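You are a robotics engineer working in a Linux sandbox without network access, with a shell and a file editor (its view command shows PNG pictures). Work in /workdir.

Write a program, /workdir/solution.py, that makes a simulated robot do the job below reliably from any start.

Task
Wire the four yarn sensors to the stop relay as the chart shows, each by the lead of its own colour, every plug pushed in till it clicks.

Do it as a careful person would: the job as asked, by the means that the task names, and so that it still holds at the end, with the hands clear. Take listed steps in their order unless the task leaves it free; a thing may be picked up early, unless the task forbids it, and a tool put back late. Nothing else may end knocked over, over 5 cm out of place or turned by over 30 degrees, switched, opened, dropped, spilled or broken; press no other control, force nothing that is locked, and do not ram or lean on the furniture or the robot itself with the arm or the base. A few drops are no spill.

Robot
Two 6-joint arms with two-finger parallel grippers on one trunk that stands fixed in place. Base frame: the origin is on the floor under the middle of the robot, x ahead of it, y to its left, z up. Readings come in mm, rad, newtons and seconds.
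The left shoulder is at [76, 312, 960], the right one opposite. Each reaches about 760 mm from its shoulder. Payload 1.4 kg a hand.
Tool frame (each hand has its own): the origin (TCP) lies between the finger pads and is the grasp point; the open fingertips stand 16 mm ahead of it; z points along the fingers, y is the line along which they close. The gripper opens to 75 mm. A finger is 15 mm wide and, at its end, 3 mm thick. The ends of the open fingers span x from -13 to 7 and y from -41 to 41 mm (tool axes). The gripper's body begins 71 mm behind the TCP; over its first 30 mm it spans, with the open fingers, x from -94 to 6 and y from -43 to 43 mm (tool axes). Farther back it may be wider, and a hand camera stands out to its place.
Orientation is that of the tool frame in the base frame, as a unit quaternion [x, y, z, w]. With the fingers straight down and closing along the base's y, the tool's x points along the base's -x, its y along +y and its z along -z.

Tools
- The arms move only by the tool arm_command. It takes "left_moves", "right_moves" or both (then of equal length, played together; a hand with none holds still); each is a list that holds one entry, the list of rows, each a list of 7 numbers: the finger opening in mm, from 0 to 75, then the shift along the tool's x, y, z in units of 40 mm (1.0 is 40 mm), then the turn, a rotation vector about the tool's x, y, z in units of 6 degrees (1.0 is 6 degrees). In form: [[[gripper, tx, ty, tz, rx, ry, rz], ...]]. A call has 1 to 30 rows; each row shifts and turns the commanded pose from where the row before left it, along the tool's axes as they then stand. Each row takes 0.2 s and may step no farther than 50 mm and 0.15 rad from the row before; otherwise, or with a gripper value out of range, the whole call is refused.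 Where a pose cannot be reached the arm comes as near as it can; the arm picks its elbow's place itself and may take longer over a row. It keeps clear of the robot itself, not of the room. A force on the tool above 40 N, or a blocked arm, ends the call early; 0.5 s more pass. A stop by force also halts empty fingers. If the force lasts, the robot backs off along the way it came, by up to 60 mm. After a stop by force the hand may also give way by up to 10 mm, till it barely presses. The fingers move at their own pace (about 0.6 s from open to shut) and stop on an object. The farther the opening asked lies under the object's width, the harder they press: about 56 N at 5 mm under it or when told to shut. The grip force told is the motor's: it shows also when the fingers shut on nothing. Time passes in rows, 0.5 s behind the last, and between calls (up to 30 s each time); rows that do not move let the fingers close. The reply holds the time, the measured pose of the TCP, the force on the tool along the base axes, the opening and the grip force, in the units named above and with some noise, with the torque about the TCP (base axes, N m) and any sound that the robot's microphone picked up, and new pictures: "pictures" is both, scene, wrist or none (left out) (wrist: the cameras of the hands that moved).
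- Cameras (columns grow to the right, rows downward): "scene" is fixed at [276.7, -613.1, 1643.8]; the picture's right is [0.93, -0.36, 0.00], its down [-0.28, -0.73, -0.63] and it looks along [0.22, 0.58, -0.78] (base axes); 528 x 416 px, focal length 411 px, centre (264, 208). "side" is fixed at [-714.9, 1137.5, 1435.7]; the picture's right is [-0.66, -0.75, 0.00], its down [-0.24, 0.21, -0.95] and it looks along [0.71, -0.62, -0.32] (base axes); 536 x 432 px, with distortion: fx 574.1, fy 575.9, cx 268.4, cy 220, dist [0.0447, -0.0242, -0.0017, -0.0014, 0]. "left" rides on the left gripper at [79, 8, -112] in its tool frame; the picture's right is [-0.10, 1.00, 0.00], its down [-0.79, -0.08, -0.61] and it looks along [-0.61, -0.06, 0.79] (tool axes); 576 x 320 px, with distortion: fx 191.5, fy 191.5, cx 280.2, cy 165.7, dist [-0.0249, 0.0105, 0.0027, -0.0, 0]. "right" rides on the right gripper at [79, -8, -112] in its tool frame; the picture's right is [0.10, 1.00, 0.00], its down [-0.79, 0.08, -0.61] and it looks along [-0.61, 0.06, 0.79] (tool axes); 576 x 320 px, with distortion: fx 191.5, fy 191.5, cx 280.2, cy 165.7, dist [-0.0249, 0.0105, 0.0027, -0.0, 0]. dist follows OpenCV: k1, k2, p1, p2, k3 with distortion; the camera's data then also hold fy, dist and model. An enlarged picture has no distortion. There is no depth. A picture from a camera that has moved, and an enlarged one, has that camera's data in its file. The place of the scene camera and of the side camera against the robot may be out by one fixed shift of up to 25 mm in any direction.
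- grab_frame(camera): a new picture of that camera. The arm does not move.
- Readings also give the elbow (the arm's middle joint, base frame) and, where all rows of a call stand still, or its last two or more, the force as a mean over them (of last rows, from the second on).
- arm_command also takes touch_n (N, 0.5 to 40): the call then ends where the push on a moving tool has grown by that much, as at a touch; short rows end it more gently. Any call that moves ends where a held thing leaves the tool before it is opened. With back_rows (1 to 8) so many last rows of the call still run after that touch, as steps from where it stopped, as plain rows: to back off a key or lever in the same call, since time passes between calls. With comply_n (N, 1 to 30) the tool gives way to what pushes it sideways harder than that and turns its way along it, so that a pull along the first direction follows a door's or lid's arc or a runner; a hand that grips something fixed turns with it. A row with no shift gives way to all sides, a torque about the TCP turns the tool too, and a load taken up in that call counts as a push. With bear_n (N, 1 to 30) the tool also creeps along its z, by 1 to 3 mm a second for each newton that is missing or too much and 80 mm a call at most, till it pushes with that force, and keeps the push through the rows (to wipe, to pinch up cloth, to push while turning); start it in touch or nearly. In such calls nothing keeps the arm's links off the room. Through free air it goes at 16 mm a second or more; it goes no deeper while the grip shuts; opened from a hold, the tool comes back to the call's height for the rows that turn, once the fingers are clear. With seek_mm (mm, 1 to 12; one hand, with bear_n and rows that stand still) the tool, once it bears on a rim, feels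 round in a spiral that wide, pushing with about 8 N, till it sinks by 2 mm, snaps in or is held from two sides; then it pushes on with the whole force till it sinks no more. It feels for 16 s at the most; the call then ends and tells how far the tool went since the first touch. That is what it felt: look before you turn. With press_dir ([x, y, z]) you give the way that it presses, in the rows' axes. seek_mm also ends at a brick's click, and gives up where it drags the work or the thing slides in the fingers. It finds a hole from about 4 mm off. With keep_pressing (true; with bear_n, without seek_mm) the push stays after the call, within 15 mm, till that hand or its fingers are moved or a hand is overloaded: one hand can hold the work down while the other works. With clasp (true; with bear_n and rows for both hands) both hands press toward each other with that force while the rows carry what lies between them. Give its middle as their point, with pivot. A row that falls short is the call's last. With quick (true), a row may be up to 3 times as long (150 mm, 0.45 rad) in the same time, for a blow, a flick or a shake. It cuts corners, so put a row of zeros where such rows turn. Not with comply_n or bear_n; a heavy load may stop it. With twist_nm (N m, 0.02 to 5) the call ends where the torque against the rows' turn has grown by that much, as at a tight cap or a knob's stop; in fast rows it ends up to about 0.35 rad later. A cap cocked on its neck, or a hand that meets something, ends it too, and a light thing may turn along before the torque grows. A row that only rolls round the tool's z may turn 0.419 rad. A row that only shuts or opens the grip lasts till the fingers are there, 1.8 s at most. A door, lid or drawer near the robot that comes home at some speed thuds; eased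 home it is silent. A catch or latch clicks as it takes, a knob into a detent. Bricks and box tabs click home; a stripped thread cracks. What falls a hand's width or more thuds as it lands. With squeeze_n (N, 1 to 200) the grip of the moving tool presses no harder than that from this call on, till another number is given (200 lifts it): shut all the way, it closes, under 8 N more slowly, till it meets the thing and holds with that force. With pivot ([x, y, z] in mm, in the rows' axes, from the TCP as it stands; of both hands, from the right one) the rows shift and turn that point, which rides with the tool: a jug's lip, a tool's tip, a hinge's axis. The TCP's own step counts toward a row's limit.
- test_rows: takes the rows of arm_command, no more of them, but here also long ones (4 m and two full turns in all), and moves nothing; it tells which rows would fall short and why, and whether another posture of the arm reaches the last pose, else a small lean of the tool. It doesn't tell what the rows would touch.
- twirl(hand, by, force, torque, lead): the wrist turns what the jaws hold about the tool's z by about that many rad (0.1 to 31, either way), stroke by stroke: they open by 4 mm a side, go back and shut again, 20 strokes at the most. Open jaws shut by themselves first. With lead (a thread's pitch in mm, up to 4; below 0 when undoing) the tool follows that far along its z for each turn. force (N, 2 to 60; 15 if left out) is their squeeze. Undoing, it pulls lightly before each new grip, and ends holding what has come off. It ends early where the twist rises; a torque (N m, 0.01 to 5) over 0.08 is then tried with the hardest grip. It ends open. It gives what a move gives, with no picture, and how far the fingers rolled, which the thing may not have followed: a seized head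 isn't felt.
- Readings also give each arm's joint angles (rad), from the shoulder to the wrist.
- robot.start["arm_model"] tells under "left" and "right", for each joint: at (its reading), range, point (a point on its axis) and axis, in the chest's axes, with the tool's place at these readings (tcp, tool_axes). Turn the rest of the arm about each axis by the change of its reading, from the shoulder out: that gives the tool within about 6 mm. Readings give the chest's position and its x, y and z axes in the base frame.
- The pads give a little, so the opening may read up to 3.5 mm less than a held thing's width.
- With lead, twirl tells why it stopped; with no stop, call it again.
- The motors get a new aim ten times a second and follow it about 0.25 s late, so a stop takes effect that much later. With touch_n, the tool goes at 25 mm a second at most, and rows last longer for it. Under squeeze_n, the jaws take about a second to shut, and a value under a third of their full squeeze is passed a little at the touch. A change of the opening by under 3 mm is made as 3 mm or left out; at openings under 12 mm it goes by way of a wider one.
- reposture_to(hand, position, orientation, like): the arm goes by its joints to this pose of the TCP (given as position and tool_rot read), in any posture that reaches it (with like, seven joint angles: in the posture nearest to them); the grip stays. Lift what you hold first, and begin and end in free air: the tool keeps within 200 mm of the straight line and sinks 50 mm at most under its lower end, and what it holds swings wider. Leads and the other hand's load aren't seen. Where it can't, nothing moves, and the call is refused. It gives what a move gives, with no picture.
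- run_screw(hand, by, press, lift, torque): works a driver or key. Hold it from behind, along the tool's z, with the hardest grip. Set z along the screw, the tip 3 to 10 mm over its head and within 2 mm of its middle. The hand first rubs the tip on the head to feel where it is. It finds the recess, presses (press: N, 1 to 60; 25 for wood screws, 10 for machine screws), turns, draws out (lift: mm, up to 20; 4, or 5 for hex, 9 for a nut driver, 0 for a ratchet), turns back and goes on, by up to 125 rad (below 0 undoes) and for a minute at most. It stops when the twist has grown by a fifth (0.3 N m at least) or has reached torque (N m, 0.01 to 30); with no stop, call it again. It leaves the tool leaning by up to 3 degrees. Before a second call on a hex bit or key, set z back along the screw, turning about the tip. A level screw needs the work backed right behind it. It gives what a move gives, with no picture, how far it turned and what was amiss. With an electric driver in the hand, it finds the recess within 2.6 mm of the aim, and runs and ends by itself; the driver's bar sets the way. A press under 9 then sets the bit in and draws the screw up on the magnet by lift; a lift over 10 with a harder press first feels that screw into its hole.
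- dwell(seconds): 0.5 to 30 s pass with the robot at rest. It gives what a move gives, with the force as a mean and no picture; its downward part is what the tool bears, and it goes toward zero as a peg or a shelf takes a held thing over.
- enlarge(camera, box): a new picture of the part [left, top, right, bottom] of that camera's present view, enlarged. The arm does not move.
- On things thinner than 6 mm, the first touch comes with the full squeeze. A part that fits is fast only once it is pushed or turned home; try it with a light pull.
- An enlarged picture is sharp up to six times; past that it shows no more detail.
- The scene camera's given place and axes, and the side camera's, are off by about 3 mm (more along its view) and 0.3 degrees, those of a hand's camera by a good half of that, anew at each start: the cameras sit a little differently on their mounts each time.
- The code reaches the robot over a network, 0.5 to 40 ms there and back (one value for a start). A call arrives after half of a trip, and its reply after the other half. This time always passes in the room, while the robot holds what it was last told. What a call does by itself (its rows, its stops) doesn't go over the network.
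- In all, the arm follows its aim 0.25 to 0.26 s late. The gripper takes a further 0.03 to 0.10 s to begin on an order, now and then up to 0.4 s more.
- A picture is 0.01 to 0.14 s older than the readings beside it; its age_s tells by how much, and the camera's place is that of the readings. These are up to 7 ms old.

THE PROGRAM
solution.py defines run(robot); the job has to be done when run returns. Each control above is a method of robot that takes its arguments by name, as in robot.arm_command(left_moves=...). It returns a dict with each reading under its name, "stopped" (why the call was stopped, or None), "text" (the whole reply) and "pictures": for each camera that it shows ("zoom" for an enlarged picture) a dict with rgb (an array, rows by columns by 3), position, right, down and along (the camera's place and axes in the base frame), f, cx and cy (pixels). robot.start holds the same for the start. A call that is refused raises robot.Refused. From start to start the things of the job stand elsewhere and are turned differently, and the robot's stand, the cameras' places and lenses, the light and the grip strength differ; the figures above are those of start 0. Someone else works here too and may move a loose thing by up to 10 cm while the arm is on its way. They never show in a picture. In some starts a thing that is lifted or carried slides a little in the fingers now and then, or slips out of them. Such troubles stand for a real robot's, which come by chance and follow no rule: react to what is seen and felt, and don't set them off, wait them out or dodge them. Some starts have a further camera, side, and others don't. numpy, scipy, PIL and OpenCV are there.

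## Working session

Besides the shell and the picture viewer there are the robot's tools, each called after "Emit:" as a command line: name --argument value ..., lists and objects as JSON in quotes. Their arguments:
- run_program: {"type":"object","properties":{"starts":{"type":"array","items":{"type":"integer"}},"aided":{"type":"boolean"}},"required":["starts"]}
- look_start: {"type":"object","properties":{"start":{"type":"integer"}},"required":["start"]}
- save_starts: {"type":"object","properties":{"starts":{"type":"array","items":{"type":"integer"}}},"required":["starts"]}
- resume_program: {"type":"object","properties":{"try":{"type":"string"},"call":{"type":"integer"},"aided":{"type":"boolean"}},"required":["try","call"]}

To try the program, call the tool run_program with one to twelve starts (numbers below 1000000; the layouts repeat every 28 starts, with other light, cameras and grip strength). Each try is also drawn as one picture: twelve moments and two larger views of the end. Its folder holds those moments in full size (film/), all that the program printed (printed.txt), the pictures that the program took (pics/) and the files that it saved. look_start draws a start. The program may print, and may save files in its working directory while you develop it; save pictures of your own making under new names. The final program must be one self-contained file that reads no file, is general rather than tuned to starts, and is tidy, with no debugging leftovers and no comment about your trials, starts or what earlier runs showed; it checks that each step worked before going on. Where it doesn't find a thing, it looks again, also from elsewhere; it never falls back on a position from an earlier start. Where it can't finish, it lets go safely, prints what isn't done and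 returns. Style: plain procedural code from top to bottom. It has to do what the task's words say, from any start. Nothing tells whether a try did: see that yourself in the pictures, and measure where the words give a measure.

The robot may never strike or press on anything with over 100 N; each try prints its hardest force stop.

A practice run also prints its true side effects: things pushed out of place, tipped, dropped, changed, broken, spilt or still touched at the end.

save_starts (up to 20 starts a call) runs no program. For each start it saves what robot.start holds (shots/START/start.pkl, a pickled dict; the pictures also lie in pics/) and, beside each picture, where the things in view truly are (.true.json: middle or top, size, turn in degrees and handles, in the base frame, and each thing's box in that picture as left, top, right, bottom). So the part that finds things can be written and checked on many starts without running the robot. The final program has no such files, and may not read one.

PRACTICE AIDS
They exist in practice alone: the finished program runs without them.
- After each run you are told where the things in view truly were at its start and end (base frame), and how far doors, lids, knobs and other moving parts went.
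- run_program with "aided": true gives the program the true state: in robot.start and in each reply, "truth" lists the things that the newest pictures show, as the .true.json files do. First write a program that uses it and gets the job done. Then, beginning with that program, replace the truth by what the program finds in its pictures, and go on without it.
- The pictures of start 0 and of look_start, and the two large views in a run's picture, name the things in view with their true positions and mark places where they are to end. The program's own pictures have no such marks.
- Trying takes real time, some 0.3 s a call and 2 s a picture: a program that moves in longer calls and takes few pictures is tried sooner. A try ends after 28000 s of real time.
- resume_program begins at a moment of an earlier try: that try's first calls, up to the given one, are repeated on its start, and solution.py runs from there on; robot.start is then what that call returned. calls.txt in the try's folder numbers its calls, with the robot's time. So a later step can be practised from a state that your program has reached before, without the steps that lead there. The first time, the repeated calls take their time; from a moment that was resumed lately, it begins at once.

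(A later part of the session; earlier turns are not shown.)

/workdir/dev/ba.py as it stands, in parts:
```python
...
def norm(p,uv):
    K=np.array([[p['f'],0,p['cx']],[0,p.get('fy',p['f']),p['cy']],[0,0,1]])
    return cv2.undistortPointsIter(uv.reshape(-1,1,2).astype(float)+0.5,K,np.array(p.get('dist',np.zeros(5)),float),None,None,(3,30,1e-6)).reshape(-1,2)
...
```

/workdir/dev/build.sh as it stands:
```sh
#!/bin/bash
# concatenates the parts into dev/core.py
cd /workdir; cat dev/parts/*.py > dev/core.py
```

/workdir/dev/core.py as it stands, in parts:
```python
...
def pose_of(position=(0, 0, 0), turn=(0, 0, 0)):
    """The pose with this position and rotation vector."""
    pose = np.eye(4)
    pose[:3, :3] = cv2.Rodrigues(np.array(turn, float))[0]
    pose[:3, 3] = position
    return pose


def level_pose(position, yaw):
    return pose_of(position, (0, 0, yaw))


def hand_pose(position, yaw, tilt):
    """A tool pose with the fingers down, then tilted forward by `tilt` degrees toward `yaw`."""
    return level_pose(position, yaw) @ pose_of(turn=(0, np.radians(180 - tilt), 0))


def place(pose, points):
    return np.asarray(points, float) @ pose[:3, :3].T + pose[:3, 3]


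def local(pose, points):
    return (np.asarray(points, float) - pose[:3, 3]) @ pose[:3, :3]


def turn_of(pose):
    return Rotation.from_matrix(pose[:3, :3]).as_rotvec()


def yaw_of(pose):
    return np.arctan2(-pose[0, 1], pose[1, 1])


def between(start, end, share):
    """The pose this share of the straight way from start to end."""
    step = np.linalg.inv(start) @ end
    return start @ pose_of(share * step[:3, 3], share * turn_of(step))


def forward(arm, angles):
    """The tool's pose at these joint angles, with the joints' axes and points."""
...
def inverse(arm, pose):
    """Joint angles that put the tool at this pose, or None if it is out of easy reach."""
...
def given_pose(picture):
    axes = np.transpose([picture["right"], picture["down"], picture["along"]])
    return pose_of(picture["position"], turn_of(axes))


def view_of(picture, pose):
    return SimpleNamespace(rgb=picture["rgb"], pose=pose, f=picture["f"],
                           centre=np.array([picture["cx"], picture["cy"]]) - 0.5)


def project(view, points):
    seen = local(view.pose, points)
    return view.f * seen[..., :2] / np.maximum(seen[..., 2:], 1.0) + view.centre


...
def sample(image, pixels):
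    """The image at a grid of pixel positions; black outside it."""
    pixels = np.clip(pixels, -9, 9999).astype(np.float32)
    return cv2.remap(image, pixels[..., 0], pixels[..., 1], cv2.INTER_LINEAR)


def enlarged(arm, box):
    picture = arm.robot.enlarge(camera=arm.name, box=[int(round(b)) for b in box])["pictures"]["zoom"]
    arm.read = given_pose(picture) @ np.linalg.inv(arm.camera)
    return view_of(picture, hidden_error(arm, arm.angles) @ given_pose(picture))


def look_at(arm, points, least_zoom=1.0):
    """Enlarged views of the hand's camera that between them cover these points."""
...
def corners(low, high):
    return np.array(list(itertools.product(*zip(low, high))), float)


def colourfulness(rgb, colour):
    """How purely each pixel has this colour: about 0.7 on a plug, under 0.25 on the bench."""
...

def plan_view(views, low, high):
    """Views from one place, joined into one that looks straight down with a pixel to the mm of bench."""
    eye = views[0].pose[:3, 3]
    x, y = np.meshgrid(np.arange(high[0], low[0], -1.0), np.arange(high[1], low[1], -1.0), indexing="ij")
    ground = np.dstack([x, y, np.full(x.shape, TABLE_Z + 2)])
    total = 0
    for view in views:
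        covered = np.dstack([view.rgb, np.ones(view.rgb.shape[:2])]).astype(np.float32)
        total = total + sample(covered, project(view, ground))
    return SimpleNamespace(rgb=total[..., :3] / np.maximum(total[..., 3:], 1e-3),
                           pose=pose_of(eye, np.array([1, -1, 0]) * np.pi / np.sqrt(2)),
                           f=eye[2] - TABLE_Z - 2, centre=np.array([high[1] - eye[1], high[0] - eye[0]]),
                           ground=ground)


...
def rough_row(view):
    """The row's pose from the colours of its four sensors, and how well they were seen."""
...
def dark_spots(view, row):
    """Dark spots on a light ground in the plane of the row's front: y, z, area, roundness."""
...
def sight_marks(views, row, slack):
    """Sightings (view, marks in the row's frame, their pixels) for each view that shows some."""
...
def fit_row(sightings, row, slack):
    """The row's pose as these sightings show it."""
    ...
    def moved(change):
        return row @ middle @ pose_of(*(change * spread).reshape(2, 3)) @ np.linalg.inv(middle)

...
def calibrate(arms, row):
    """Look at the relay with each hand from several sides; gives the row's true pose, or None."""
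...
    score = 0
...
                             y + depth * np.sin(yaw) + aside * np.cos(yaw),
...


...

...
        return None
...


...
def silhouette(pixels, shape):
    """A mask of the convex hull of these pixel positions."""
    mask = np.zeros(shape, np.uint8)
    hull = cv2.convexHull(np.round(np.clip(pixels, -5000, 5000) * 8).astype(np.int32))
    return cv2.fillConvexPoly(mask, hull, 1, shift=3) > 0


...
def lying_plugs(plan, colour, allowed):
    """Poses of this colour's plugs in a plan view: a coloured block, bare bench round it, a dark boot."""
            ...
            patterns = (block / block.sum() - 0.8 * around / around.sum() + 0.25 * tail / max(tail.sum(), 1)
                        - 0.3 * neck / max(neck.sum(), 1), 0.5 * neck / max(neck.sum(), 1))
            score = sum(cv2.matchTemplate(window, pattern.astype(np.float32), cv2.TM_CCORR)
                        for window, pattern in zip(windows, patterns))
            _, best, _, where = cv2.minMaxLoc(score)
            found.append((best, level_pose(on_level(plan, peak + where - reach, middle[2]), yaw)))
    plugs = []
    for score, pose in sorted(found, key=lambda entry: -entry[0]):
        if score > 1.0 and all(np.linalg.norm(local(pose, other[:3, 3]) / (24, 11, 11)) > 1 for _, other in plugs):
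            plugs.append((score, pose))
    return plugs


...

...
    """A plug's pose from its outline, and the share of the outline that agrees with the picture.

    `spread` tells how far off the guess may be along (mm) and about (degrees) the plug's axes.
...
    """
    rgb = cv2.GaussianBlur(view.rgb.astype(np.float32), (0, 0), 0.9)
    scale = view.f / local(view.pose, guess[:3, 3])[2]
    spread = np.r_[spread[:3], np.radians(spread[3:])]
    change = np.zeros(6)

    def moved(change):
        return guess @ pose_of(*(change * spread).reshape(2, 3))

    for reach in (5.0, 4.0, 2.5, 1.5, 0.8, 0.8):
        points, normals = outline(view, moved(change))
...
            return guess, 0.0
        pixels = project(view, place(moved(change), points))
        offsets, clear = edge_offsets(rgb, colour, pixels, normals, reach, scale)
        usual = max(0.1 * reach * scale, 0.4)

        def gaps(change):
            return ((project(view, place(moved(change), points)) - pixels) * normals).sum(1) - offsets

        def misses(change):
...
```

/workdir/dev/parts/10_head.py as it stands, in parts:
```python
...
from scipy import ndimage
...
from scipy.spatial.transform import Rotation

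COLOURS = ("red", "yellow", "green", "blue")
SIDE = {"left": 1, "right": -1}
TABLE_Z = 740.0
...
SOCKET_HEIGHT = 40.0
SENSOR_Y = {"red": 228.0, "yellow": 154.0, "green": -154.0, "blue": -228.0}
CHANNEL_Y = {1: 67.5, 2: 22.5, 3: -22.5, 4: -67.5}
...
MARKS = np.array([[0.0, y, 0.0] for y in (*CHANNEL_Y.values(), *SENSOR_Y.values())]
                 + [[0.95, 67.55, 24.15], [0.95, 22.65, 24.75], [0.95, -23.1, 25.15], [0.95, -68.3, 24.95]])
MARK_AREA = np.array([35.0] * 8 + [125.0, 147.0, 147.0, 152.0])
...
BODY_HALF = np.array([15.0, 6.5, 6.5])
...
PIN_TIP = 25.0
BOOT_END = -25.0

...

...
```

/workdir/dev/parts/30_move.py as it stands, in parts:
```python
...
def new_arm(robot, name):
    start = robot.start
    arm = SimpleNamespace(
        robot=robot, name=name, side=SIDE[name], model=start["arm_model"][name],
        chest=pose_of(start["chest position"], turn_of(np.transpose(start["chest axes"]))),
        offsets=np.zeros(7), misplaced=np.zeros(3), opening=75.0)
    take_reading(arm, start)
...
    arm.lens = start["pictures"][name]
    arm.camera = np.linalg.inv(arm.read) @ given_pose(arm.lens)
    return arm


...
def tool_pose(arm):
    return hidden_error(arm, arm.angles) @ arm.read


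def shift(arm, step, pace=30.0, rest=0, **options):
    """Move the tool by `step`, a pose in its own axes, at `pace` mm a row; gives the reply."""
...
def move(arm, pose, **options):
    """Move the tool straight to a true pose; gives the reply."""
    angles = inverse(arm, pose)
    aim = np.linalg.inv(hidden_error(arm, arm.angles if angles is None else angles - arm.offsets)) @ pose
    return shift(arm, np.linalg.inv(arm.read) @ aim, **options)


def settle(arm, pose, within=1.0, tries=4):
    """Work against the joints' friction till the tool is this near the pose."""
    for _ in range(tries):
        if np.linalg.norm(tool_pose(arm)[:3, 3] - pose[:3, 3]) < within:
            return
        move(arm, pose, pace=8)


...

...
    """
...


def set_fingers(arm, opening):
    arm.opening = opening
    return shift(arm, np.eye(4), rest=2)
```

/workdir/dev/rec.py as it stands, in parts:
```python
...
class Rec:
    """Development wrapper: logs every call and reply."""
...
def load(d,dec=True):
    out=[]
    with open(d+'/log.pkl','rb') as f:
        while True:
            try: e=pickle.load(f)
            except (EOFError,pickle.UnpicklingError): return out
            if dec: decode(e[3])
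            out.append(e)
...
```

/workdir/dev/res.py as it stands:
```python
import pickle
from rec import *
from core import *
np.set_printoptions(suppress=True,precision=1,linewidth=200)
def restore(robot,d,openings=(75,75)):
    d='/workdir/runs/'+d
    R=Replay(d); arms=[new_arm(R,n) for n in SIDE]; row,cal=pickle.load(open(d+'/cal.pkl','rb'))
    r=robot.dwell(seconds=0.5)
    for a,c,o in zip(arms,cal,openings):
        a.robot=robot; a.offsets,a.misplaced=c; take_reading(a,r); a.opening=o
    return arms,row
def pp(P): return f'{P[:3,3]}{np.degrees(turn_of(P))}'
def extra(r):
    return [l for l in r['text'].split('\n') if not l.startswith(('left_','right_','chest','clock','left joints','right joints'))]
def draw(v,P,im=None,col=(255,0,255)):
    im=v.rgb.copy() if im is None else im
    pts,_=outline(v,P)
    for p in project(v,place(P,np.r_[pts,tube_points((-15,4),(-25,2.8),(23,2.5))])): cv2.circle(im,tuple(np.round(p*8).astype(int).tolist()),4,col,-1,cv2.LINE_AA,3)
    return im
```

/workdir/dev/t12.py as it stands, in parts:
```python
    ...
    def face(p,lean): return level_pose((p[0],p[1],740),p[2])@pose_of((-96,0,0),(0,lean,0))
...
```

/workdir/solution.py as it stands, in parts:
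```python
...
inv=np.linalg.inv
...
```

```bash
cd /workdir; python3 - <<'E'
s=open('dev/parts/10_head.py').read()
s=s.replace("from scipy.optimize import least_squares\n","from scipy.optimize import least_squares, linear_sum_assignment\nfrom scipy.spatial import ConvexHull\n")
s+='''
# The chart's face: origin amid its lower edge, y to the left, z up the sheet.
CHART_LEAN = np.radians(27)
CHART_CORNERS = [(x, y, z) for x, z in ((0, 0), (0, 297), (172, 88)) for y in (-210, 210)]
CHART_LINES_Z = (201.0, 153.3, 105.7, 58.0)
CHART_NUMERAL_Y = -139.0
NUMERALS = {1: "..###.. #####.. ...##.. ...##.. ...##.. ...##.. ...##.. #######",
            2: ".#####. ##...## .....## ....##. ..###.. .##.... ##..... #######",
            3: ".#####. ##...## .....## ..####. ....### .....## ##...## .#####.",
            4: "...###. ..####. ..#.##. .#..##. #...##. ####### ....##. ....##."}

# The hand, in the tool's frame, and how stiffly the joints hold their aim (N mm a rad).
FINGERTIP = np.array([7.0, 0.0, 16.0])
GRIP_OPENING = 27.0
STIFFNESS = np.array([80, 80, 80, 80, 9.5, 9.5, 9.5]) * 1000
'''
open('dev/parts/10_head.py','w').write(s)

s=open('dev/parts/30_move.py').read()
s=s.replace('''    arm.lens = start''','''    arm.home = arm.read
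    arm.lens = start''')
s=s.replace('''def set_fingers''','''def change_push(arm, angles, hold, before, after):
    """Go from pushing with `before` newtons along the held plug to `after`; gives the reply.

    The joints give way like springs, so each is aimed past `angles` by as much as it will give.
    """
    tool, axes, points = forward(arm, angles)
    plug = tool @ np.linalg.inv(hold)
    give = np.cross(axes, plug[:3, 3] - points) @ plug[:3, 0] / STIFFNESS
    start, end = (forward(arm, angles + give * force)[0] for force in (before, after))
    return shift(arm, np.linalg.inv(start) @ end, pace=9, rest=1)


def set_fingers''')
open('dev/parts/30_move.py','w').write(s)

s=open('dev/parts/60_plug.py').read()
s=s.replace("if score > 0.5 and all","if score > 1.0 and all")
s=s.replace("def fit_plug(view, colour, guess, spread, start=None):","def fit_plug(view, colour, guess, spread, tool=None):")
s=s.replace('''the plug's axes.
    """''','''the plug's axes.
    `tool` is the pose of a hand that holds it, whose fingers hide its sides.
    """''')
s=s.replace("    change = np.zeros(6) if start is None else np.r_[local(guess, start), 0, 0, 0] / spread\n","    change = np.zeros(6)\n")
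s=s.replace('''        if len(points) < 30:
''','''        if tool is not None:
            free = (abs(points[:, 1]) < 5.3) | (local(tool, place(moved(change), points))[:, 0] > FINGERTIP[0] + 2)
            points, normals = points[free], normals[free]
        if len(points) < 20:
''')
open('dev/parts/60_plug.py','w').write(s)
E
cat > dev/parts/55_chart.py <<'E'


# ---------------------------------------------------------------- the chart

def chart_pose(view, row):
    """The pose of the chart's face, from its four coloured lines on white."""
    tint = np.max([colourfulness(view.rgb, colour) for colour in COLOURS], axis=0)
    ink, paper = np.clip(tint * 5 - 1.25, 0, 1), np.clip(view.rgb.min(2) / np.percentile(view.rgb, 90), 0, 1)
    x, y, yaw = np.meshgrid(np.arange(50, 380, 5.0), np.arange(-250, 251, 5.0), np.radians(np.arange(-40, 41, 2)))
    score = 0
    for image, spots in ((ink, ((187, 13), (104, -13), (75, 0), (-94, 0), (-108, 0))),
                         (paper, ((200, 0), (88, 20), (-75, -12), (-101, 20), (-180, 0)))):
        image = cv2.GaussianBlur(image.astype(np.float32), (0, 0), 1.5)
        for line, (aside, above) in itertools.product(CHART_LINES_Z, spots):
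            depth, height = (line + above) * np.sin(CHART_LEAN), (line + above) * np.cos(CHART_LEAN)
            spot = np.stack([x + depth * np.cos(yaw) - aside * np.sin(yaw),
                             y + depth * np.sin(yaw) + aside * np.cos(yaw),
                             np.full(x.shape, height - SOCKET_HEIGHT)], -1)
            score = score + sample(image, project(view, place(row, spot.reshape(len(x), -1, 3))))
    best = score.reshape(x.shape) > score.max() - 0.3
    return row @ level_pose((x[best].mean(), y[best].mean(), -SOCKET_HEIGHT), yaw[best].mean()) \
        @ pose_of(turn=(0, CHART_LEAN, 0))


def numeral_image(number):
    ink = np.float32([[cell == "#" for cell in line] for line in NUMERALS[number].split()])
    return 1 - cv2.GaussianBlur(np.pad(cv2.resize(ink, (21, 28), interpolation=cv2.INTER_AREA), 3), (0, 0), 1.2)


def read_chart(view, chart):
    """The channel that the chart gives each colour, or None if it cannot be read in this view."""
    def patch(y, z, half):
        aside, up = np.meshgrid(np.arange(y + half, y - half, -1), np.arange(z + half, z - half, -1))
        return sample(view.rgb.astype(np.float32), project(view, place(chart, np.dstack([0 * up, aside, up]))))

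    colours = [max(COLOURS, key=lambda colour: colourfulness(patch(145, z, 16), colour).mean())
               for z in CHART_LINES_Z]
    likeness = np.array([[cv2.matchTemplate(patch(CHART_NUMERAL_Y, z, 26).mean(2), numeral_image(number),
                                            cv2.TM_CCOEFF_NORMED).max() for number in NUMERALS]
                         for z in CHART_LINES_Z])
    lines, numerals = linear_sum_assignment(-likeness)
    if len(set(colours)) < 4 or likeness[lines, numerals].min() < 0.7:
        return None
    return {colour: int(numeral) + 1 for colour, numeral in zip(colours, numerals)}
E
bash dev/build.sh; cat > dev/t14.py <<'E'
from res import *
import core,time
np.set_printoptions(precision=2)
S=pickle.load(open('dev/surveys.pkl','rb'))
lsa=core.linear_sum_assignment
def spy(m):
    a,b=lsa(m); k=-m.copy(); best=k[a,b].copy(); k[a,b]=0; print(best,k.max().round(2),end=' '); return a,b
core.linear_sum_assignment=spy
for s,(row,truth,PV,CH) in S.items():
    for v in CH:
        t0=time.time(); c=chart_pose(v,row); w=read_chart(v,c)
        print(s,(c[:2,3]+96.5*np.array([np.cos(yaw_of(c)),np.sin(yaw_of(c))])).round(),round(np.degrees(yaw_of(c))-90),w and list(w.values()),round(time.time()-t0,1))
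E
python3 dev/t14.py
```

```text
[0.86 0.91 0.92 0.86] 0.67 28 [726.  62.] -78 [2, 4, 1, 3] 1.2
[0.85 0.93 0.95 0.89] 0.67 28 [726.  57.] -81 [2, 4, 1, 3] 1.2
[0.88 0.93 0.94 0.88] 0.68 30 [752. -40.] -102 [2, 4, 1, 3] 1.2
[0.9  0.94 0.95 0.9 ] 0.69 30 [758. -48.] -104 [2, 4, 1, 3] 1.2
[0.89 0.92 0.94 0.88] 0.68 35 [746. 124.] -101 [2, 4, 1, 3] 1.2
[0.89 0.93 0.93 0.89] 0.69 35 [741. 119.] -101 [2, 4, 1, 3] 1.2
[0.87 0.93 0.95 0.89] 0.69 36 [791.  44.] -90 [2, 4, 1, 3] 1.2
[0.89 0.9  0.93 0.89] 0.69 36 [793.  43.] -91 [2, 4, 1, 3] 1.0
[0.28 0.34 0.12 0.27] 0.28 38 [ 790. -102.] -55 None 1.3
[0.82 0.91 0.92 0.86] 0.65 38 [ 715. -157.] -94 [2, 4, 1, 3] 1.3
[0.89 0.94 0.93 0.89] 0.69 43 [762.  47.] -75 [2, 4, 1, 3] 1.3
[0.83 0.92 0.94 0.86] 0.67 43 [753.  39.] -77 [2, 4, 1, 3] 1.3
[0.86 0.94 0.94 0.89] 0.68 49 [720.  95.] -78 [2, 4, 1, 3] 1.3
[0.87 0.95 0.95 0.9 ] 0.69 49 [720.  88.] -79 [2, 4, 1, 3] 1.3
[0.88 0.93 0.93 0.89] 0.68 50 [703.  31.] -84 [2, 4, 1, 3] 1.3
[0.92 0.93 0.94 0.92] 0.7 50 [708.  31.] -84 [2, 4, 1, 3] 1.3
[0.86 0.94 0.92 0.87] 0.67 51 [759. -30.] -79 [2, 4, 1, 3] 1.3
[0.87 0.93 0.93 0.91] 0.67 51 [759. -34.] -80 [2, 4, 1, 3] 1.3
[0.86 0.91 0.92 0.87] 0.68 54 [741. -37.] -71 [2, 4, 1, 3] 1.2
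[0.87 0.93 0.92 0.88] 0.67 54 [737. -45.] -73 [2, 4, 1, 3] 1.2
```

```bash
cd /workdir; cat > dev/parts/70_clear.py <<'E'


# ---------------------------------------------------------------- keeping clear of things

def solids(bench):
    """The corners of the relay, the sensors, their yarn guides, the chart and the plugs that are in."""
    boxes = [corners((1, -99, -40), (71, 99, 40))]
    for y in SENSOR_Y.values():
        boxes += [corners((1, y - 18, -40), (49, y + 18, 30)), corners((10, y - 10, 30), (45, y + 10, 62))]
    boxes += [corners((-40, y - 7, -7), (0, y + 7, 7)) for y in bench.seated]
    return [place(bench.row, box) for box in boxes] + [place(bench.chart, CHART_CORNERS)]


def hand_points(opening):
    """Points on the fingers, the gripper's body, the wrist and the camera, in the tool's frame."""
    slices = [(z, max(0.93 * z - 20, -97), 7, opening / 2 + 3 + 0.004 * (16 - z) ** 2)
              for z in (16, 5, -10, -25, -40, -55, -68)]
    slices += [(-52, -97, 7, opening / 2 + 10), (-110, -97, 94, 28), (-90, -97, 7, 43), (-97, 64, 94, 26),
               (-135, -73, 94, 28), (-150, -140, -16, 45), (-220, -140, -16, 45)]
    return np.array([(x, y, z) for z, front, back, half in slices
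                     for x in np.linspace(front, back, 6) for y in np.linspace(-half, half, 4)])


def clearance(bench, poses, opening=GRIP_OPENING):
    """The least distance between the hand, at any of these poses, and the things on the bench."""
    hand = hand_points(opening)
    points = np.concatenate([place(pose, hand) for pose in poses])
    faces = (ConvexHull(solid).equations for solid in solids(bench))
    return min((points @ face[:, :3].T + face[:, 3]).max(1).min() for face in faces)


def travel(arm, bench, goal, height=150, pace=35):
    """Rise to this height over the bench, go round the end of the row if need be, and come to goal."""
    def at(pose, spot):
        return pose_of(place(bench.row, spot), turn_of(pose))

    def way(level, outside):
        legs, in_front = [], []
        for end in (tool_pose(arm), goal):
            x, y, z = local(bench.row, end[:3, 3])
            z, wide = max(z, level - SOCKET_HEIGHT), np.sign(y) * max(abs(y), outside)
            in_front.append(0 if x < 0 else np.sign(y))
            turns = [(min(x, -80), y, z)] if x < 0 else [(x, wide, z), (-80, wide, z)]
            legs.append([at(end, spot) for spot in [(x, y, z)] + turns])
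        if outside == 0 or in_front[0] == in_front[1]:
            return [legs[0][0], legs[1][0]]
        return legs[0] + legs[1][::-1]

    def room(poses):
        steps = [between(a, b, share) for a, b in zip(poses, poses[1:]) for share in np.linspace(0.1, 1, 12)]
        return min(clearance(bench, steps, arm.width), 12)

    outsides = (320, 380) if height < 100 else (0, 1, 380)
    poses = max((way(height + extra, outside) for extra in (0, 45, 110) for outside in outsides), key=room)
    for pose, following in zip(poses, poses[1:] + [goal]):
        apart = (np.linalg.norm(pose[:3, 3] - other[:3, 3]) for other in (tool_pose(arm), following))
        if min(apart) > 8 and move(arm, pose, pace=pace)["stopped"]:
            return False
    return not move(arm, goal, pace=pace, rest=1)["stopped"]


def park(arm, bench):
    travel(arm, bench, arm.home)
E
cat > dev/parts/75_survey.py <<'E'


# ---------------------------------------------------------------- finding the loose plugs

def unhidden(plan, bench):
    """Where a plan view shows the bench and not a thing that stands on it."""
    shape = plan.rgb.shape[:2]
    return ~np.any([silhouette(project(plan, solid), shape) for solid in solids(bench)], axis=0)


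def survey(arm, bench, station, colours):
    """The loose plugs of these colours that the hand's camera sees from a station."""
    (x, y, z, yaw, tilt), low, high = station
    set_fingers(arm, 75.0, wait=False)
    travel(arm, bench, bench.row @ hand_pose((x, arm.side * y, z), arm.side * np.radians(yaw), tilt))
    area = place(bench.row, corners((*low, -SOCKET_HEIGHT), (*high, -SOCKET_HEIGHT)) * (1, arm.side, 1))
    plan = plan_view(look_at(arm, area, 3.0), area.min(0) - 40, area.max(0) + 40)
    allowed = unhidden(plan, bench)
    return [SimpleNamespace(colour=colour, pose=pose, score=score, plan=plan)
            for colour in colours for score, pose in lying_plugs(plan, colour, allowed)]


def open_sockets(bench, colour):
    """The sockets (by their place along the row) that still wait for a plug of this colour."""
    return [y for y in (SENSOR_Y[colour], CHANNEL_Y[bench.wiring[colour]]) if y not in bench.seated]


def loose_plugs(arm, bench, colours):
    """Look from station after station till the loose plugs of these colours are found."""
    wanted = {colour: len(open_sockets(bench, colour)) for colour in colours}
    seen = []
    for count, station in enumerate(STATIONS, 1):
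        seen += survey(arm, bench, station, colours)
        plugs = []
        for plug in sorted(seen, key=lambda plug: 0.2 * setbacks(bench, plug) - plug.score):
            alike = [other.pose[:3, 3] for other in plugs if other.colour == plug.colour]
            if len(alike) < wanted[plug.colour] and all(np.linalg.norm(local(plug.pose, a)) > 22 for a in alike):
                plugs.append(plug)
        sure = sum(plug.score > 1.2 and setbacks(bench, plug) < 4 for plug in plugs)
        if sure == sum(wanted.values()) or (sure and count >= 2):
            break
    return plugs


def setbacks(bench, plug):
    """How often this plug has been tried where it lies now."""
    return sum(colour == plug.colour and np.linalg.norm(local(plug.pose, spot)) < 20 for colour, spot in bench.tried)


def clutter(plug, spot):
    """How much of other leads lies where the fingers would close at this spot of a plug or its cord."""
    x, y = np.meshgrid(np.arange(-18, 15.0), np.arange(-19, 20.0))
    rgb = sample(plug.plan.rgb, project(plug.plan, place(spot, np.dstack([x, y, 0 * x]))))
    foreign = [(colourfulness(rgb, colour) > 0.35) & ((colour != plug.colour) | (abs(y) > 11)) for colour in COLOURS]
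    return np.any(foreign, axis=0).mean()


def cord_of(plug):
    """Poses every 5 mm along the cord from a plug's boot, each with its x toward the plug."""
    tinted = cv2.GaussianBlur(np.clip(colourfulness(plug.plan.rgb, plug.colour) * 5 - 1, 0, 1), (0, 0), 1.5)
    spot, heading = np.append(place(plug.pose, (BOOT_END, 0, 0))[:2], TABLE_Z + 2), yaw_of(plug.pose)
    bends, ahead = np.radians(np.arange(-20, 21, 4)), np.arange(4, 19.0, 2)[:, None, None]
    poses = []
    while len(poses) < 40:
        ways = -np.transpose([np.cos(heading + bends), np.sin(heading + bends), 0 * bends])
        score = sample(tinted, project(plug.plan, spot + ahead * ways)).mean(0) - 0.3 * abs(bends)
        if score.max() < 0.15:
            break
        spot, heading = spot + 5 * ways[score.argmax()], heading + bends[score.argmax()]
        poses.append(level_pose(spot, heading))
    return poses
E
cat > dev/parts/80_pick.py <<'E'


# ---------------------------------------------------------------- taking and laying down

def grip_pose(tilt, backward=False):
    """The tool's pose in the frame of a plug that its fingertips hold by the middle of the body."""
    return level_pose((0, 0, 0), np.pi * backward) @ hand_pose((-7, 0, -5.5), 0, tilt) @ pose_of(-FINGERTIP)


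def can_take(arm, bench, pose):
    return all(inverse(arm, pose_of((0, 0, up)) @ pose) is not None for up in (0, 45)) \
        and clearance(bench, [pose_of((0, 0, up)) @ pose for up in (0, 20, 45, 80)]) > 4


def seat_roll(arm, bench, socket_y, hold):
    """How far to roll a held plug about its pin so that the arm can push it home; None if it cannot."""
    for roll in -arm.side * np.radians([0, 10, 20, 30]):
        pose = bench.row @ pose_of((-BODY_HALF[0], socket_y, 0), (roll, 0, 0)) @ hold
        angles = inverse(arm, pose)
        if angles is not None and angles[3] > 1.0 and clearance(bench, [pose], 20) > 1:
            return roll
    return None


def plan_for(arm, bench, plug):
    """The best next step for a loose plug: its cost, what to do, and the hold or the spot on the cord."""
    socket_y, tries = open_sockets(bench, plug.colour)[0], setbacks(bench, plug)
    cost = 10 * clutter(plug, plug.pose) + tries
    for_use = (grip_pose(tilt) for tilt in (36, 42, 29))
    for_turning = (grip_pose(tilt, backward) for backward in (False, True) for tilt in (30, 15, 0))
    steps = []
    for hold in for_use:
        if can_take(arm, bench, plug.pose @ hold) and seat_roll(arm, bench, socket_y, hold) is not None:
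            steps.append((cost, plug_in, hold))
            break
    else:
        steps += [(cost + 1.5, lay_ready, hold) for hold in for_turning if can_take(arm, bench, plug.pose @ hold)]
    for count, spot in list(enumerate(cord_of(plug)))[4 + 2 * (tries % 3)::3]:
        for tilt, backward in ((20, False), (35, False), (44, False), (0, False), (0, True), (25, True)):
            hold = pose_of((0, 0, 3.5)) @ grip_pose(tilt, backward)
            if can_take(arm, bench, spot @ hold):
                steps.append((1.7 + 0.6 * tries + count / 40 + 10 * clutter(plug, spot), drag_ready, (spot, hold)))
                break
    return min(steps, key=lambda step: step[0], default=(np.inf, None, None))


def close_look(arm, spot, half):
    return look_at(arm, place(spot, corners((-half - 15, -half, -10), (half + 15, half, 10))))[0]


def plug_in_hand(arm, colour, hold):
    """The tool's pose in the frame of the plug that it holds, or None if it does not hold it squarely."""
    if not 9 < arm.width < 14:
        return None
    tool = tool_pose(arm)
    view = close_look(arm, tool @ np.linalg.inv(hold), 20)
    tool, fits = tool_pose(arm), []
    for slide, pitch in itertools.product((0, -7, 7), np.radians([0, -18, 18])):
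        guess = tool @ np.linalg.inv(hold) @ pose_of((slide, 0, 0), (0, pitch, 0))
        fits.append(fit_plug(view, colour, guess, np.array([4, 3, 3, 1.5, 10, 1.5]), tool))
        if fits[-1][1] > 0.85:
            break
    plug, agreement = max(fits, key=lambda fit: fit[1])
    return np.linalg.inv(plug) @ tool if agreement > 0.5 else None


def take_plug(arm, bench, plug, hold):
    """Come down on a plug, looking at it on the way, and lift it; gives how it is held, or None."""
    pose = plug.pose
    if not travel(arm, bench, pose_of((0, 0, 55)) @ pose @ hold):
        return None
    view = close_look(arm, pose, 45)
    plan = plan_view([view], pose[:2, 3] - 70, pose[:2, 3] + 70)
    near = [found for _, found in lying_plugs(plan, plug.colour, True)
            if np.linalg.norm(local(pose, found[:3, 3])) < 25 and found[:3, 0] @ pose[:3, 0] > 0.9]
    if not near:
        return None
    pose = min(near, key=lambda found: np.linalg.norm(local(plug.pose, found[:3, 3])))
    set_fingers(arm, GRIP_OPENING, wait=False)
    for up in (18, 0):
        fitted, agreement = fit_plug(view, plug.colour, pose, np.array([10, 10, 3, 3, 3, 8]))
        if agreement < 0.5:
            return None
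        pose = level_pose(fitted[:3, 3], yaw_of(fitted))
        settle(arm, pose_of((0, 0, up)) @ pose @ hold, 2.0, 2)
        view = close_look(arm, pose, 20) if up else None
    set_fingers(arm, 0.0)
    if 9 < arm.width < 14:
        move(arm, pose_of((0, 0, 25)) @ tool_pose(arm), pace=10, rest=1)
        held = plug_in_hand(arm, plug.colour, hold)
        if held is not None:
            return held
        move(arm, pose_of((0, 0, 3)) @ pose @ hold, pace=10)
    set_fingers(arm, GRIP_OPENING)
    return None


def set_down_ready(arm, bench, hold, cord=0.0, height=60):
    """Lay what the hand holds where a hand can take it well, `cord` mm behind the plug's place."""
    y = arm.side * local(bench.row, tool_pose(arm)[:3, 3])[1]
    spots = [(70 - cord, np.clip(y, 330, 430)), (-60, 330)] if y > 200 else [(-85, max(y, 0.0)), (-85, 120)]
    turned = yaw_of(tool_pose(arm) @ np.linalg.inv(hold))
    for share, (x, y) in itertools.product((0, 0.25, 0.45, 0.65, 1), spots):
        pose = bench.row @ level_pose((x, arm.side * y, 9 - SOCKET_HEIGHT), share * turned) @ hold
        if can_take(arm, bench, pose):
            travel(arm, bench, pose, height, pace=18)
            break
    let_go(arm)


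def let_go(arm):
    """Open the fingers, after bringing whatever is still between them down to the bench."""
    height = place(tool_pose(arm), FINGERTIP)[2] - TABLE_Z
    if arm.opening == 0 and arm.width > 6 and height > 12:
        move(arm, pose_of((0, 0, 6 - height)) @ tool_pose(arm), pace=8, touch_n=15)
    set_fingers(arm, GRIP_OPENING)


def lay_ready(arm, bench, plug, hold):
    """Take a plug that lies awkwardly and lay it down better."""
    hold = take_plug(arm, bench, plug, hold)
    if hold is not None:
        set_down_ready(arm, bench, hold)


def drag_ready(arm, bench, plug, pinch):
    """Pinch the cord of a plug that cannot be taken where it lies, and draw the plug to a better place."""
    spot, hold = pinch
    if not travel(arm, bench, pose_of((0, 0, 45)) @ spot @ hold):
        return
    view = close_look(arm, spot, 30)
    y, x = np.meshgrid(np.arange(-20, 20.1, 0.5), np.arange(-8, 9.0))
    tinted = colourfulness(sample(view.rgb, project(view, place(spot, np.dstack([x, y, 0 * x])))), plug.colour) > 0.33
    across = ndimage.gaussian_filter1d(tinted.mean(0), 3) * (1 - abs(y[0]) / 60)
    if across.max() < 0.3:
        return
    spot = spot @ pose_of((0, y[0, across.argmax()], 0))
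    set_fingers(arm, GRIP_OPENING, wait=False)
    settle(arm, pose_of((0, 0, 12)) @ spot @ hold, 2.0, 2)
    move(arm, pose_of((0, 0, -7)) @ spot @ hold, pace=6)
    set_fingers(arm, 0.0)
    set_down_ready(arm, bench, hold, np.linalg.norm(local(spot, plug.pose[:3, 3])), 45)
E
cat > dev/parts/85_insert.py <<'E'


# ---------------------------------------------------------------- plugging in

def row_near(arm, row, socket_y, slack):
    """The row's pose as the hand's camera sees it round one socket; None if too few marks show."""
    views = look_at(arm, place(row, corners((0, socket_y - 100, -10), (0, socket_y + 100, 35))), 2.2)
    sightings = sight_marks(views, row, slack)
    return fit_row(sightings, row, slack) if sightings else None


def bring_to_socket(arm, bench, socket, hold):
    """Lead the pin up to its hole by eye, always forward so that the joints' friction stays the same."""
    row, grip = bench.row, pose_of((-PIN_TIP, 0, 0)) @ hold
    for gap in (34, 23, 15, 9, 4, 1):
        if move(arm, row @ socket @ pose_of((-gap, 0, 0)) @ grip, pace=max(gap / 3, 4))["stopped"]:
            return None
        seen = row_near(arm, row, socket[1, 3], 25)
        row = row if seen is None else seen
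    miss = local(row @ socket, (tool_pose(arm) @ np.linalg.inv(grip))[:3, 3])
    if seen is None or np.linalg.norm(miss[1:]) > 1.5:
        return None
    shift(arm, np.linalg.inv(hold) @ pose_of((3.5, 0, 0) - miss * (1, 0.5, 0.5)) @ hold, pace=3)
    return row


def push_home(arm, hold):
    """Push straight and ever harder till the plug clicks, then ease off; tells whether it clicked."""
    angles, force, clicked = arm.angles, 0, False
    for harder in (4, 8, 11, 14, 17, 20, 22, 24, 26):
        reply = change_push(arm, angles, hold, force, harder)
        force, clicked = harder, "snap" in reply.get("heard", "")
        if reply["stopped"]:
            return clicked
        if clicked:
            shift(arm, np.linalg.inv(hold) @ pose_of((4, 0, 0)) @ hold)
            break
    change_push(arm, angles, hold, force, 1 if clicked else 0)
    return clicked


def plug_in(arm, bench, plug, hold):
    """Take a plug, carry it to the next open socket of its colour and push it in till it clicks."""
    socket_y = open_sockets(bench, plug.colour)[0]
    hold = take_plug(arm, bench, plug, hold)
    if hold is None:
        return
    # Before a sensor the plug would not show against its own colour, so it is looked at between two of them.
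    viewing_y = socket_y if socket_y in CHANNEL_Y.values() else np.sign(socket_y) * 191
    roll = seat_roll(arm, bench, socket_y, hold)
    for aim in ((0, 0), (0, 0), (0, 1.2), (0, -1.2), (1.2, 0), (-1.2, 0)):
        if roll is None or not travel(arm, bench, bench.row @ pose_of((-85, viewing_y, 15), (roll, 0, 0)) @ hold,
                                      75, pace=18):
            break
        seen = plug_in_hand(arm, plug.colour, hold)
        if seen is None:
            break
        hold, roll = seen, seat_roll(arm, bench, socket_y, seen)
        if roll is None:
            break
        row = bring_to_socket(arm, bench, pose_of((0, socket_y + aim[0], aim[1]), (roll, 0, 0)), hold)
        if row is not None and push_home(arm, hold):
            set_fingers(arm, 22.0)
            move(arm, tool_pose(arm) @ pose_of((0, 0, -45)), pace=12)
            bench.seated.add(socket_y)
            return
        shift(arm, np.linalg.inv(hold) @ pose_of((-30, 0, 0)) @ hold, pace=10)
    if arm.width > 6:
        set_down_ready(arm, bench, hold)
    let_go(arm)
E
cat > dev/parts/90_run.py <<'E'


# ---------------------------------------------------------------- the job

def overviews(robot, arms):
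    """Views of the whole bench: from the fixed cameras, then from each hand."""
    for name, picture in robot.start["pictures"].items():
        if name not in SIDE:
            picture = robot.enlarge(camera=name, box=[0, 0, *picture["rgb"].shape[1::-1]])["pictures"]["zoom"]
            yield view_of(picture, given_pose(picture))
    for arm in arms:
        move(arm, hand_pose((400, arm.side * 120, 1020), 0, 15), rest=2)
        view = enlarged(arm, [0, 0, *arm.lens["rgb"].shape[1::-1]])
        move(arm, arm.home)
        yield view


def find_row(robot, arms):
    """The true pose of the row of sensors and relay, or None."""
    for view in overviews(robot, arms):
        row, score = rough_row(view)
        row = calibrate(arms, row) if score > 0.3 else None
        if row is not None:
            return row
    return None


def find_chart(arms, row):
    """The chart's pose and the wiring that it shows, or None for both."""
    nearer_first = sorted(arms, key=lambda arm: -arm.side * row[1, 3])
    for (aside, up, tilt), arm in itertools.product(((0, 280, 48), (120, 300, 45), (40, 220, 60)), nearer_first):
        move(arm, row @ hand_pose((-50, arm.side * aside, up), 0, tilt), rest=2)
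        view = look_at(arm, place(row, corners((170, -300, -40), (330, 300, 225))))[0]
        move(arm, arm.home)
        chart = chart_pose(view, row)
        wiring = read_chart(view, chart)
        if wiring:
            return chart, wiring
    return None, None


def next_step(arm, bench, colours):
    """Find the loose plugs of these colours and deal with the easiest; False if none can be dealt with."""
    plugs, steps = loose_plugs(arm, bench, colours), []
    for plug in plugs:
        cost, action, how = plan_for(arm, bench, plug)
        # A lead that is begun is finished first; else the inner lead goes first, and its outer plug.
        lead = [abs(local(bench.row, other.pose[:3, 3])[1]) for other in plugs if other.colour == plug.colour]
        cost += np.mean(lead) / 200 + (max(lead) - abs(local(bench.row, plug.pose[:3, 3])[1])) / 300
        cost += 2 * len(open_sockets(bench, plug.colour))
        if action:
            steps.append((cost, action, plug, how))
    if steps:
        _, action, plug, how = min(steps, key=lambda step: step[0])
        bench.tried.append((plug.colour, plug.pose[:3, 3]))
        action(arm, bench, plug, how)
    return bool(steps)


def empty_sockets(arm, bench):
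    """The sockets in this arm's half of the row whose holes show, as they do where no plug is in."""
    set_fingers(arm, 75.0, wait=False)
    travel(arm, bench, bench.row @ hand_pose((-80, arm.side * 130, 110), 0, 35))
    sockets = [y for y in MARKS[:8, 1] if y * arm.side > 0]
    views = look_at(arm, place(bench.row, corners((0, 0, -25), (0, arm.side * 255, 25))), 2.4)
    spots = np.concatenate([dark_spots(view, bench.row) for view in views])
    holes = spots[(spots[:, 3] > 0.93) & (abs(np.log(spots[:, 2] / MARK_AREA[0])) < 0.4), :2]
    return {y for y in sockets if any(np.linalg.norm(holes - (y, 0), axis=1) < 10)}


def run(robot):
    arms = [new_arm(robot, name) for name in SIDE]
    row = find_row(robot, arms)
    if row is None:
        print("Not done: the sensors and the relay were not found, so nothing is wired.")
        return
    chart, wiring = find_chart(arms, row)
    if wiring is None:
        print("Not done: the chart could not be read, so nothing is wired.")
        return
    bench = SimpleNamespace(row=row, chart=chart, wiring=wiring, seated=set(), tried=[])

    # Each arm first wires the sensors on its own side; in later rounds it also helps with the others.
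    for helping in (False, True, True):
        for arm in arms:
            for _ in range(16):
                colours = [colour for colour in COLOURS
                           if open_sockets(bench, colour) and (helping or SENSOR_Y[colour] * arm.side > 0)]
                if not colours or not next_step(arm, bench, colours):
                    break
            park(arm, bench)
        for arm in arms:
            bench.seated -= empty_sockets(arm, bench)
            park(arm, bench)
        unwired = [colour for colour in COLOURS if open_sockets(bench, colour)]
        if not unwired:
            print("Wired, all plugs clicked:", ", ".join(f"{colour} to {wiring[colour]}" for colour in COLOURS))
            return
    print("Not done:", ", ".join(f"the {colour} sensor to channel {wiring[colour]}" for colour in unwired))
E
python3 - <<'E'
s=open('/workdir/dev/parts/10_head.py').read()
s+='''
# Where the left hand looks for plugs (x, y, z, yaw, tilt in the row's frame) and the area that it searches.
STATIONS = (((-50, 380, 300, 0, 22), (10, 170), (330, 590)),
            ((-120, 360, 230, 0, 6), (-200, 130), (60, 590)),
            ((-120, 100, 230, 0, 6), (-200, -120), (0, 300)),
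            ((60, 250, 280, 0, 18), (40, 60), (330, 450)),
            ((-40, 470, 260, -20, 25), (0, 100), (400, 590)))
'''
open('/workdir/dev/parts/10_head.py','w').write(s)
s=open('/workdir/dev/parts/30_move.py').read()
s=s[:s.index('def set_fingers')]+'''def set_fingers(arm, opening, wait=True):
    """Open or shut the fingers, now or during the next move."""
    arm.opening = opening
    if wait:
        shift(arm, np.eye(4), rest=2)
'''
open('/workdir/dev/parts/30_move.py','w').write(s)
E
cat > dev/trace.py <<'E'
"""dev wrapper: runs core with logging"""
import core,time,traceback,pickle
from res import *
inv=np.linalg.inv
def run(robot):
    robot=Rec(robot); f=open('trace.txt','w'); t00=time.time(); stats=[]
    def log(*a): print(robot.n,*a,file=f,flush=True)
    def pl(P): return f'({P[0,3]:.0f},{P[1,3]:.0f},{P[2,3]:.0f}|{np.degrees(yaw_of(P)):.0f})'
    def tilt(h): return round(np.degrees(np.arctan2(h[0,2],-h[2,2])))
    def wrap(name,after=None,before=None):
        fn=getattr(core,name)
        def w(*a,**k):
            if before: before(*a,**k)
            r=fn(*a,**k)
            if after: after(r,*a,**k)
            return r
        w.__name__=name; setattr(core,name,w)
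    S={}
    wrap('find_row',lambda r,robot,arms:(log('row',r is not None and pl(r),[(np.degrees(a.offsets),a.misplaced) for a in arms]),pickle.dump((r,[(a.offsets,a.misplaced) for a in arms]),open('cal.pkl','wb'))))
    wrap('find_chart',lambda r,*a:log('chart',r[1] and pl(r[0]),r[1]))
    def sv(r,arm,bench,st,col):
        log(' survey',arm.name,core.STATIONS.index(st),[f'{p.colour[0]}{pl(p.pose)}{p.score:.2f}' for p in r])
    wrap('survey',sv)
    def pv(r,views,*a):
        if r.rgb.shape[1]>200: cv2.imwrite(f'plan{robot.n:04d}.jpg',r.rgb[...,::-1])
    wrap('plan_view',pv)
    wrap('plan_for',lambda r,arm,b,p:log('  plan',p.colour,pl(p.pose),round(r[0],2),r[1] and r[1].__name__))
    def act(n):
        def b(arm,bench,p,how):
            log(n.upper(),arm.name,p.colour,pl(p.pose),(pl(how[0]),tilt(how[1])) if isinstance(how,tuple) else tilt(how),core.open_sockets(bench,p.colour)[0])
            stats.append(' '+p.colour[0]+{'plug_in':'','lay_ready':'L','drag_ready':'D'}.get(n,'?'))
        wrap(n,None,b)
    for n in ('plug_in','lay_ready','drag_ready'): act(n)
    def fp(r,v,c,g,sp,tool=None):
        log('   fit',pl(r[0]),pp(inv(g)@r[0]),round(r[1],2)); cv2.imwrite(f'fit{robot.n:04d}.jpg',draw(v,r[0])[...,::-1])
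    wrap('fit_plug',fp)
    wrap('plug_in_hand',lambda r,arm,c,h:log('  hand',arm.width,r is not None and (place(r,FINGERTIP),tilt(r))))
    wrap('take_plug',lambda r,arm,*a:r is None and (log('  take FAILED',arm.width),stats.append('t')))
    def bb(arm,bench,socket,hold): S.update(socket=socket,hold=hold,line=[])
    def ba(r,*a):
        log('  approach',round(np.degrees(turn_of(S['socket'])[0])),' '.join(S['line']),'ok' if r is not None else 'MISS')
        if r is None: stats.append('m')
    wrap('bring_to_socket',ba,bb)
    wrap('row_near',lambda r,arm,*a:S['line'].append('none' if r is None else str(local(r@S['socket'],place(tool_pose(arm)@inv(S['hold']),(25,0,0))))))
    def cp(r,arm,an,h,b,a): S['push'].append(f'{a}:{arm.force.round()}'); S['F']=max(S['F'],a)
    wrap('change_push',cp)
    wrap('push_home',lambda r,*a:(log('  push',*S['push'],r),stats.append(f"{'+' if r else '-'}{S['F']}")),lambda *a:S.update(push=[],F=0))
    def sh(r,arm,*a,**k):
        e=[x for x in extra(r) if 'stops so far' not in x]
        if e: log('    !',e,pl(tool_pose(arm)),arm.force,arm.width)
        if r['stopped']: stats.append('!')
    wrap('shift',sh)
    wrap('set_down_ready',lambda r,arm,*a:log('  set down',pl(tool_pose(arm))))
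    wrap('empty_sockets',lambda r,*a:log('empty',r))
    try: core.run(robot)
    except Exception: log(traceback.format_exc()); raise
    finally: print(''.join(stats),f'{time.time()-t00:.0f}s')
E
bash dev/build.sh; cat > solution.py <<'E'
import sys
sys.path.insert(0,'/workdir/dev')
import importlib.util
spec=importlib.util.spec_from_file_location('devtrace','/workdir/dev/trace.py'); m=importlib.util.module_from_spec(spec); spec.loader.exec_module(m)
def run(robot): m.run(robot)
E
cp solution.py dev/devsolution.py
```

```text
(no output)
```

Emit:
run_program --starts '[3]' --aided true

```text
start 3: the program ran to its end; ended at 3693 s after 4365 calls; force stops 29, the hardest at 47 N; side effects: none; picture: runs/018_start3/film.png
truly, at the start (base frame, mm): red lead middle [487.0, 491.0, 742.0]; red plug middle [624.0, 486.0, 746.0], turned -102.0 degrees; red plug middle [614.0, 441.0, 746.0], turned -102.0 degrees; yellow lead middle [419.0, 351.0, 742.0]; yellow plug middle [557.0, 356.0, 746.0], turned -97.0 degrees; yellow plug middle [551.0, 311.0, 746.0], turned -97.0 degrees; green lead middle [572.0, -355.0, 743.0]; green plug middle [673.0, -263.0, 746.0], turned -58.0 degrees; green plug middle [698.0, -302.0, 746.0], turned -58.0 degrees; blue lead middle [456.0, -380.0, 742.0]; blue plug middle [590.0, -402.0, 746.0], turned -109.0 degrees; blue plug middle [575.0, -446.0, 746.0], turned -101.0 degrees
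truly, at the end (base frame, mm): red lead middle [488.0, 356.0, 755.0]; red plug middle [518.0, 317.0, 746.0], turned 72.0 degrees; red plug middle [503.0, 402.0, 749.0], turned -158.0 degrees; yellow lead middle [403.0, 34.0, 757.0]; yellow plug middle [474.0, 154.0, 780.0], turned -89.0 degrees; yellow plug middle [474.0, -67.0, 780.0], turned -92.0 degrees; green lead middle [422.0, -76.0, 758.0]; green plug middle [474.0, 67.0, 780.0], turned -87.0 degrees; green plug middle [474.0, -154.0, 780.0], turned -91.0 degrees; blue lead middle [437.0, -229.0, 746.0]; blue plug middle [520.0, -288.0, 748.0], turned -97.0 degrees; blue plug middle [494.0, -268.0, 746.0], turned -40.0 degrees
[ WARN:0@43.771] global loadsave.cpp:1063 imwrite_ Unsupported depth image for selected encoder is fallbacked to CV_8U.
Not done: the red sensor to channel 2, the blue sensor to channel 3
 y+17 yL y+14 rmmmmmm rmmmmmm rmmmmmm rt rmmmmmm rt rt rD rmmmmmm rD rmmmmmm rmmmmmm rt gmmm+20 gmm+17 bmmmmmm bmmmmmm bmmmmmm bmmmmmm bt b!!t bmmmmmm b!!!t b!t b!!!t b bt bD!!! bD! rmmmmmm rmmmmmm rmmmmmm rLt rD rD rmmmmmm rt rt rt rt rmmmmmm rmmmmmm rD rt rmmmmmm bD!!! bD!!! bD bD bD bmmmmmm bmmmmmm bD b!!!!t b!!!!t bD bD bLt bLt bD b!t rL rt rD rt rD rLt rD rD r! rL rt rt rmmmmmm rD rt rt bD! 8328s
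```

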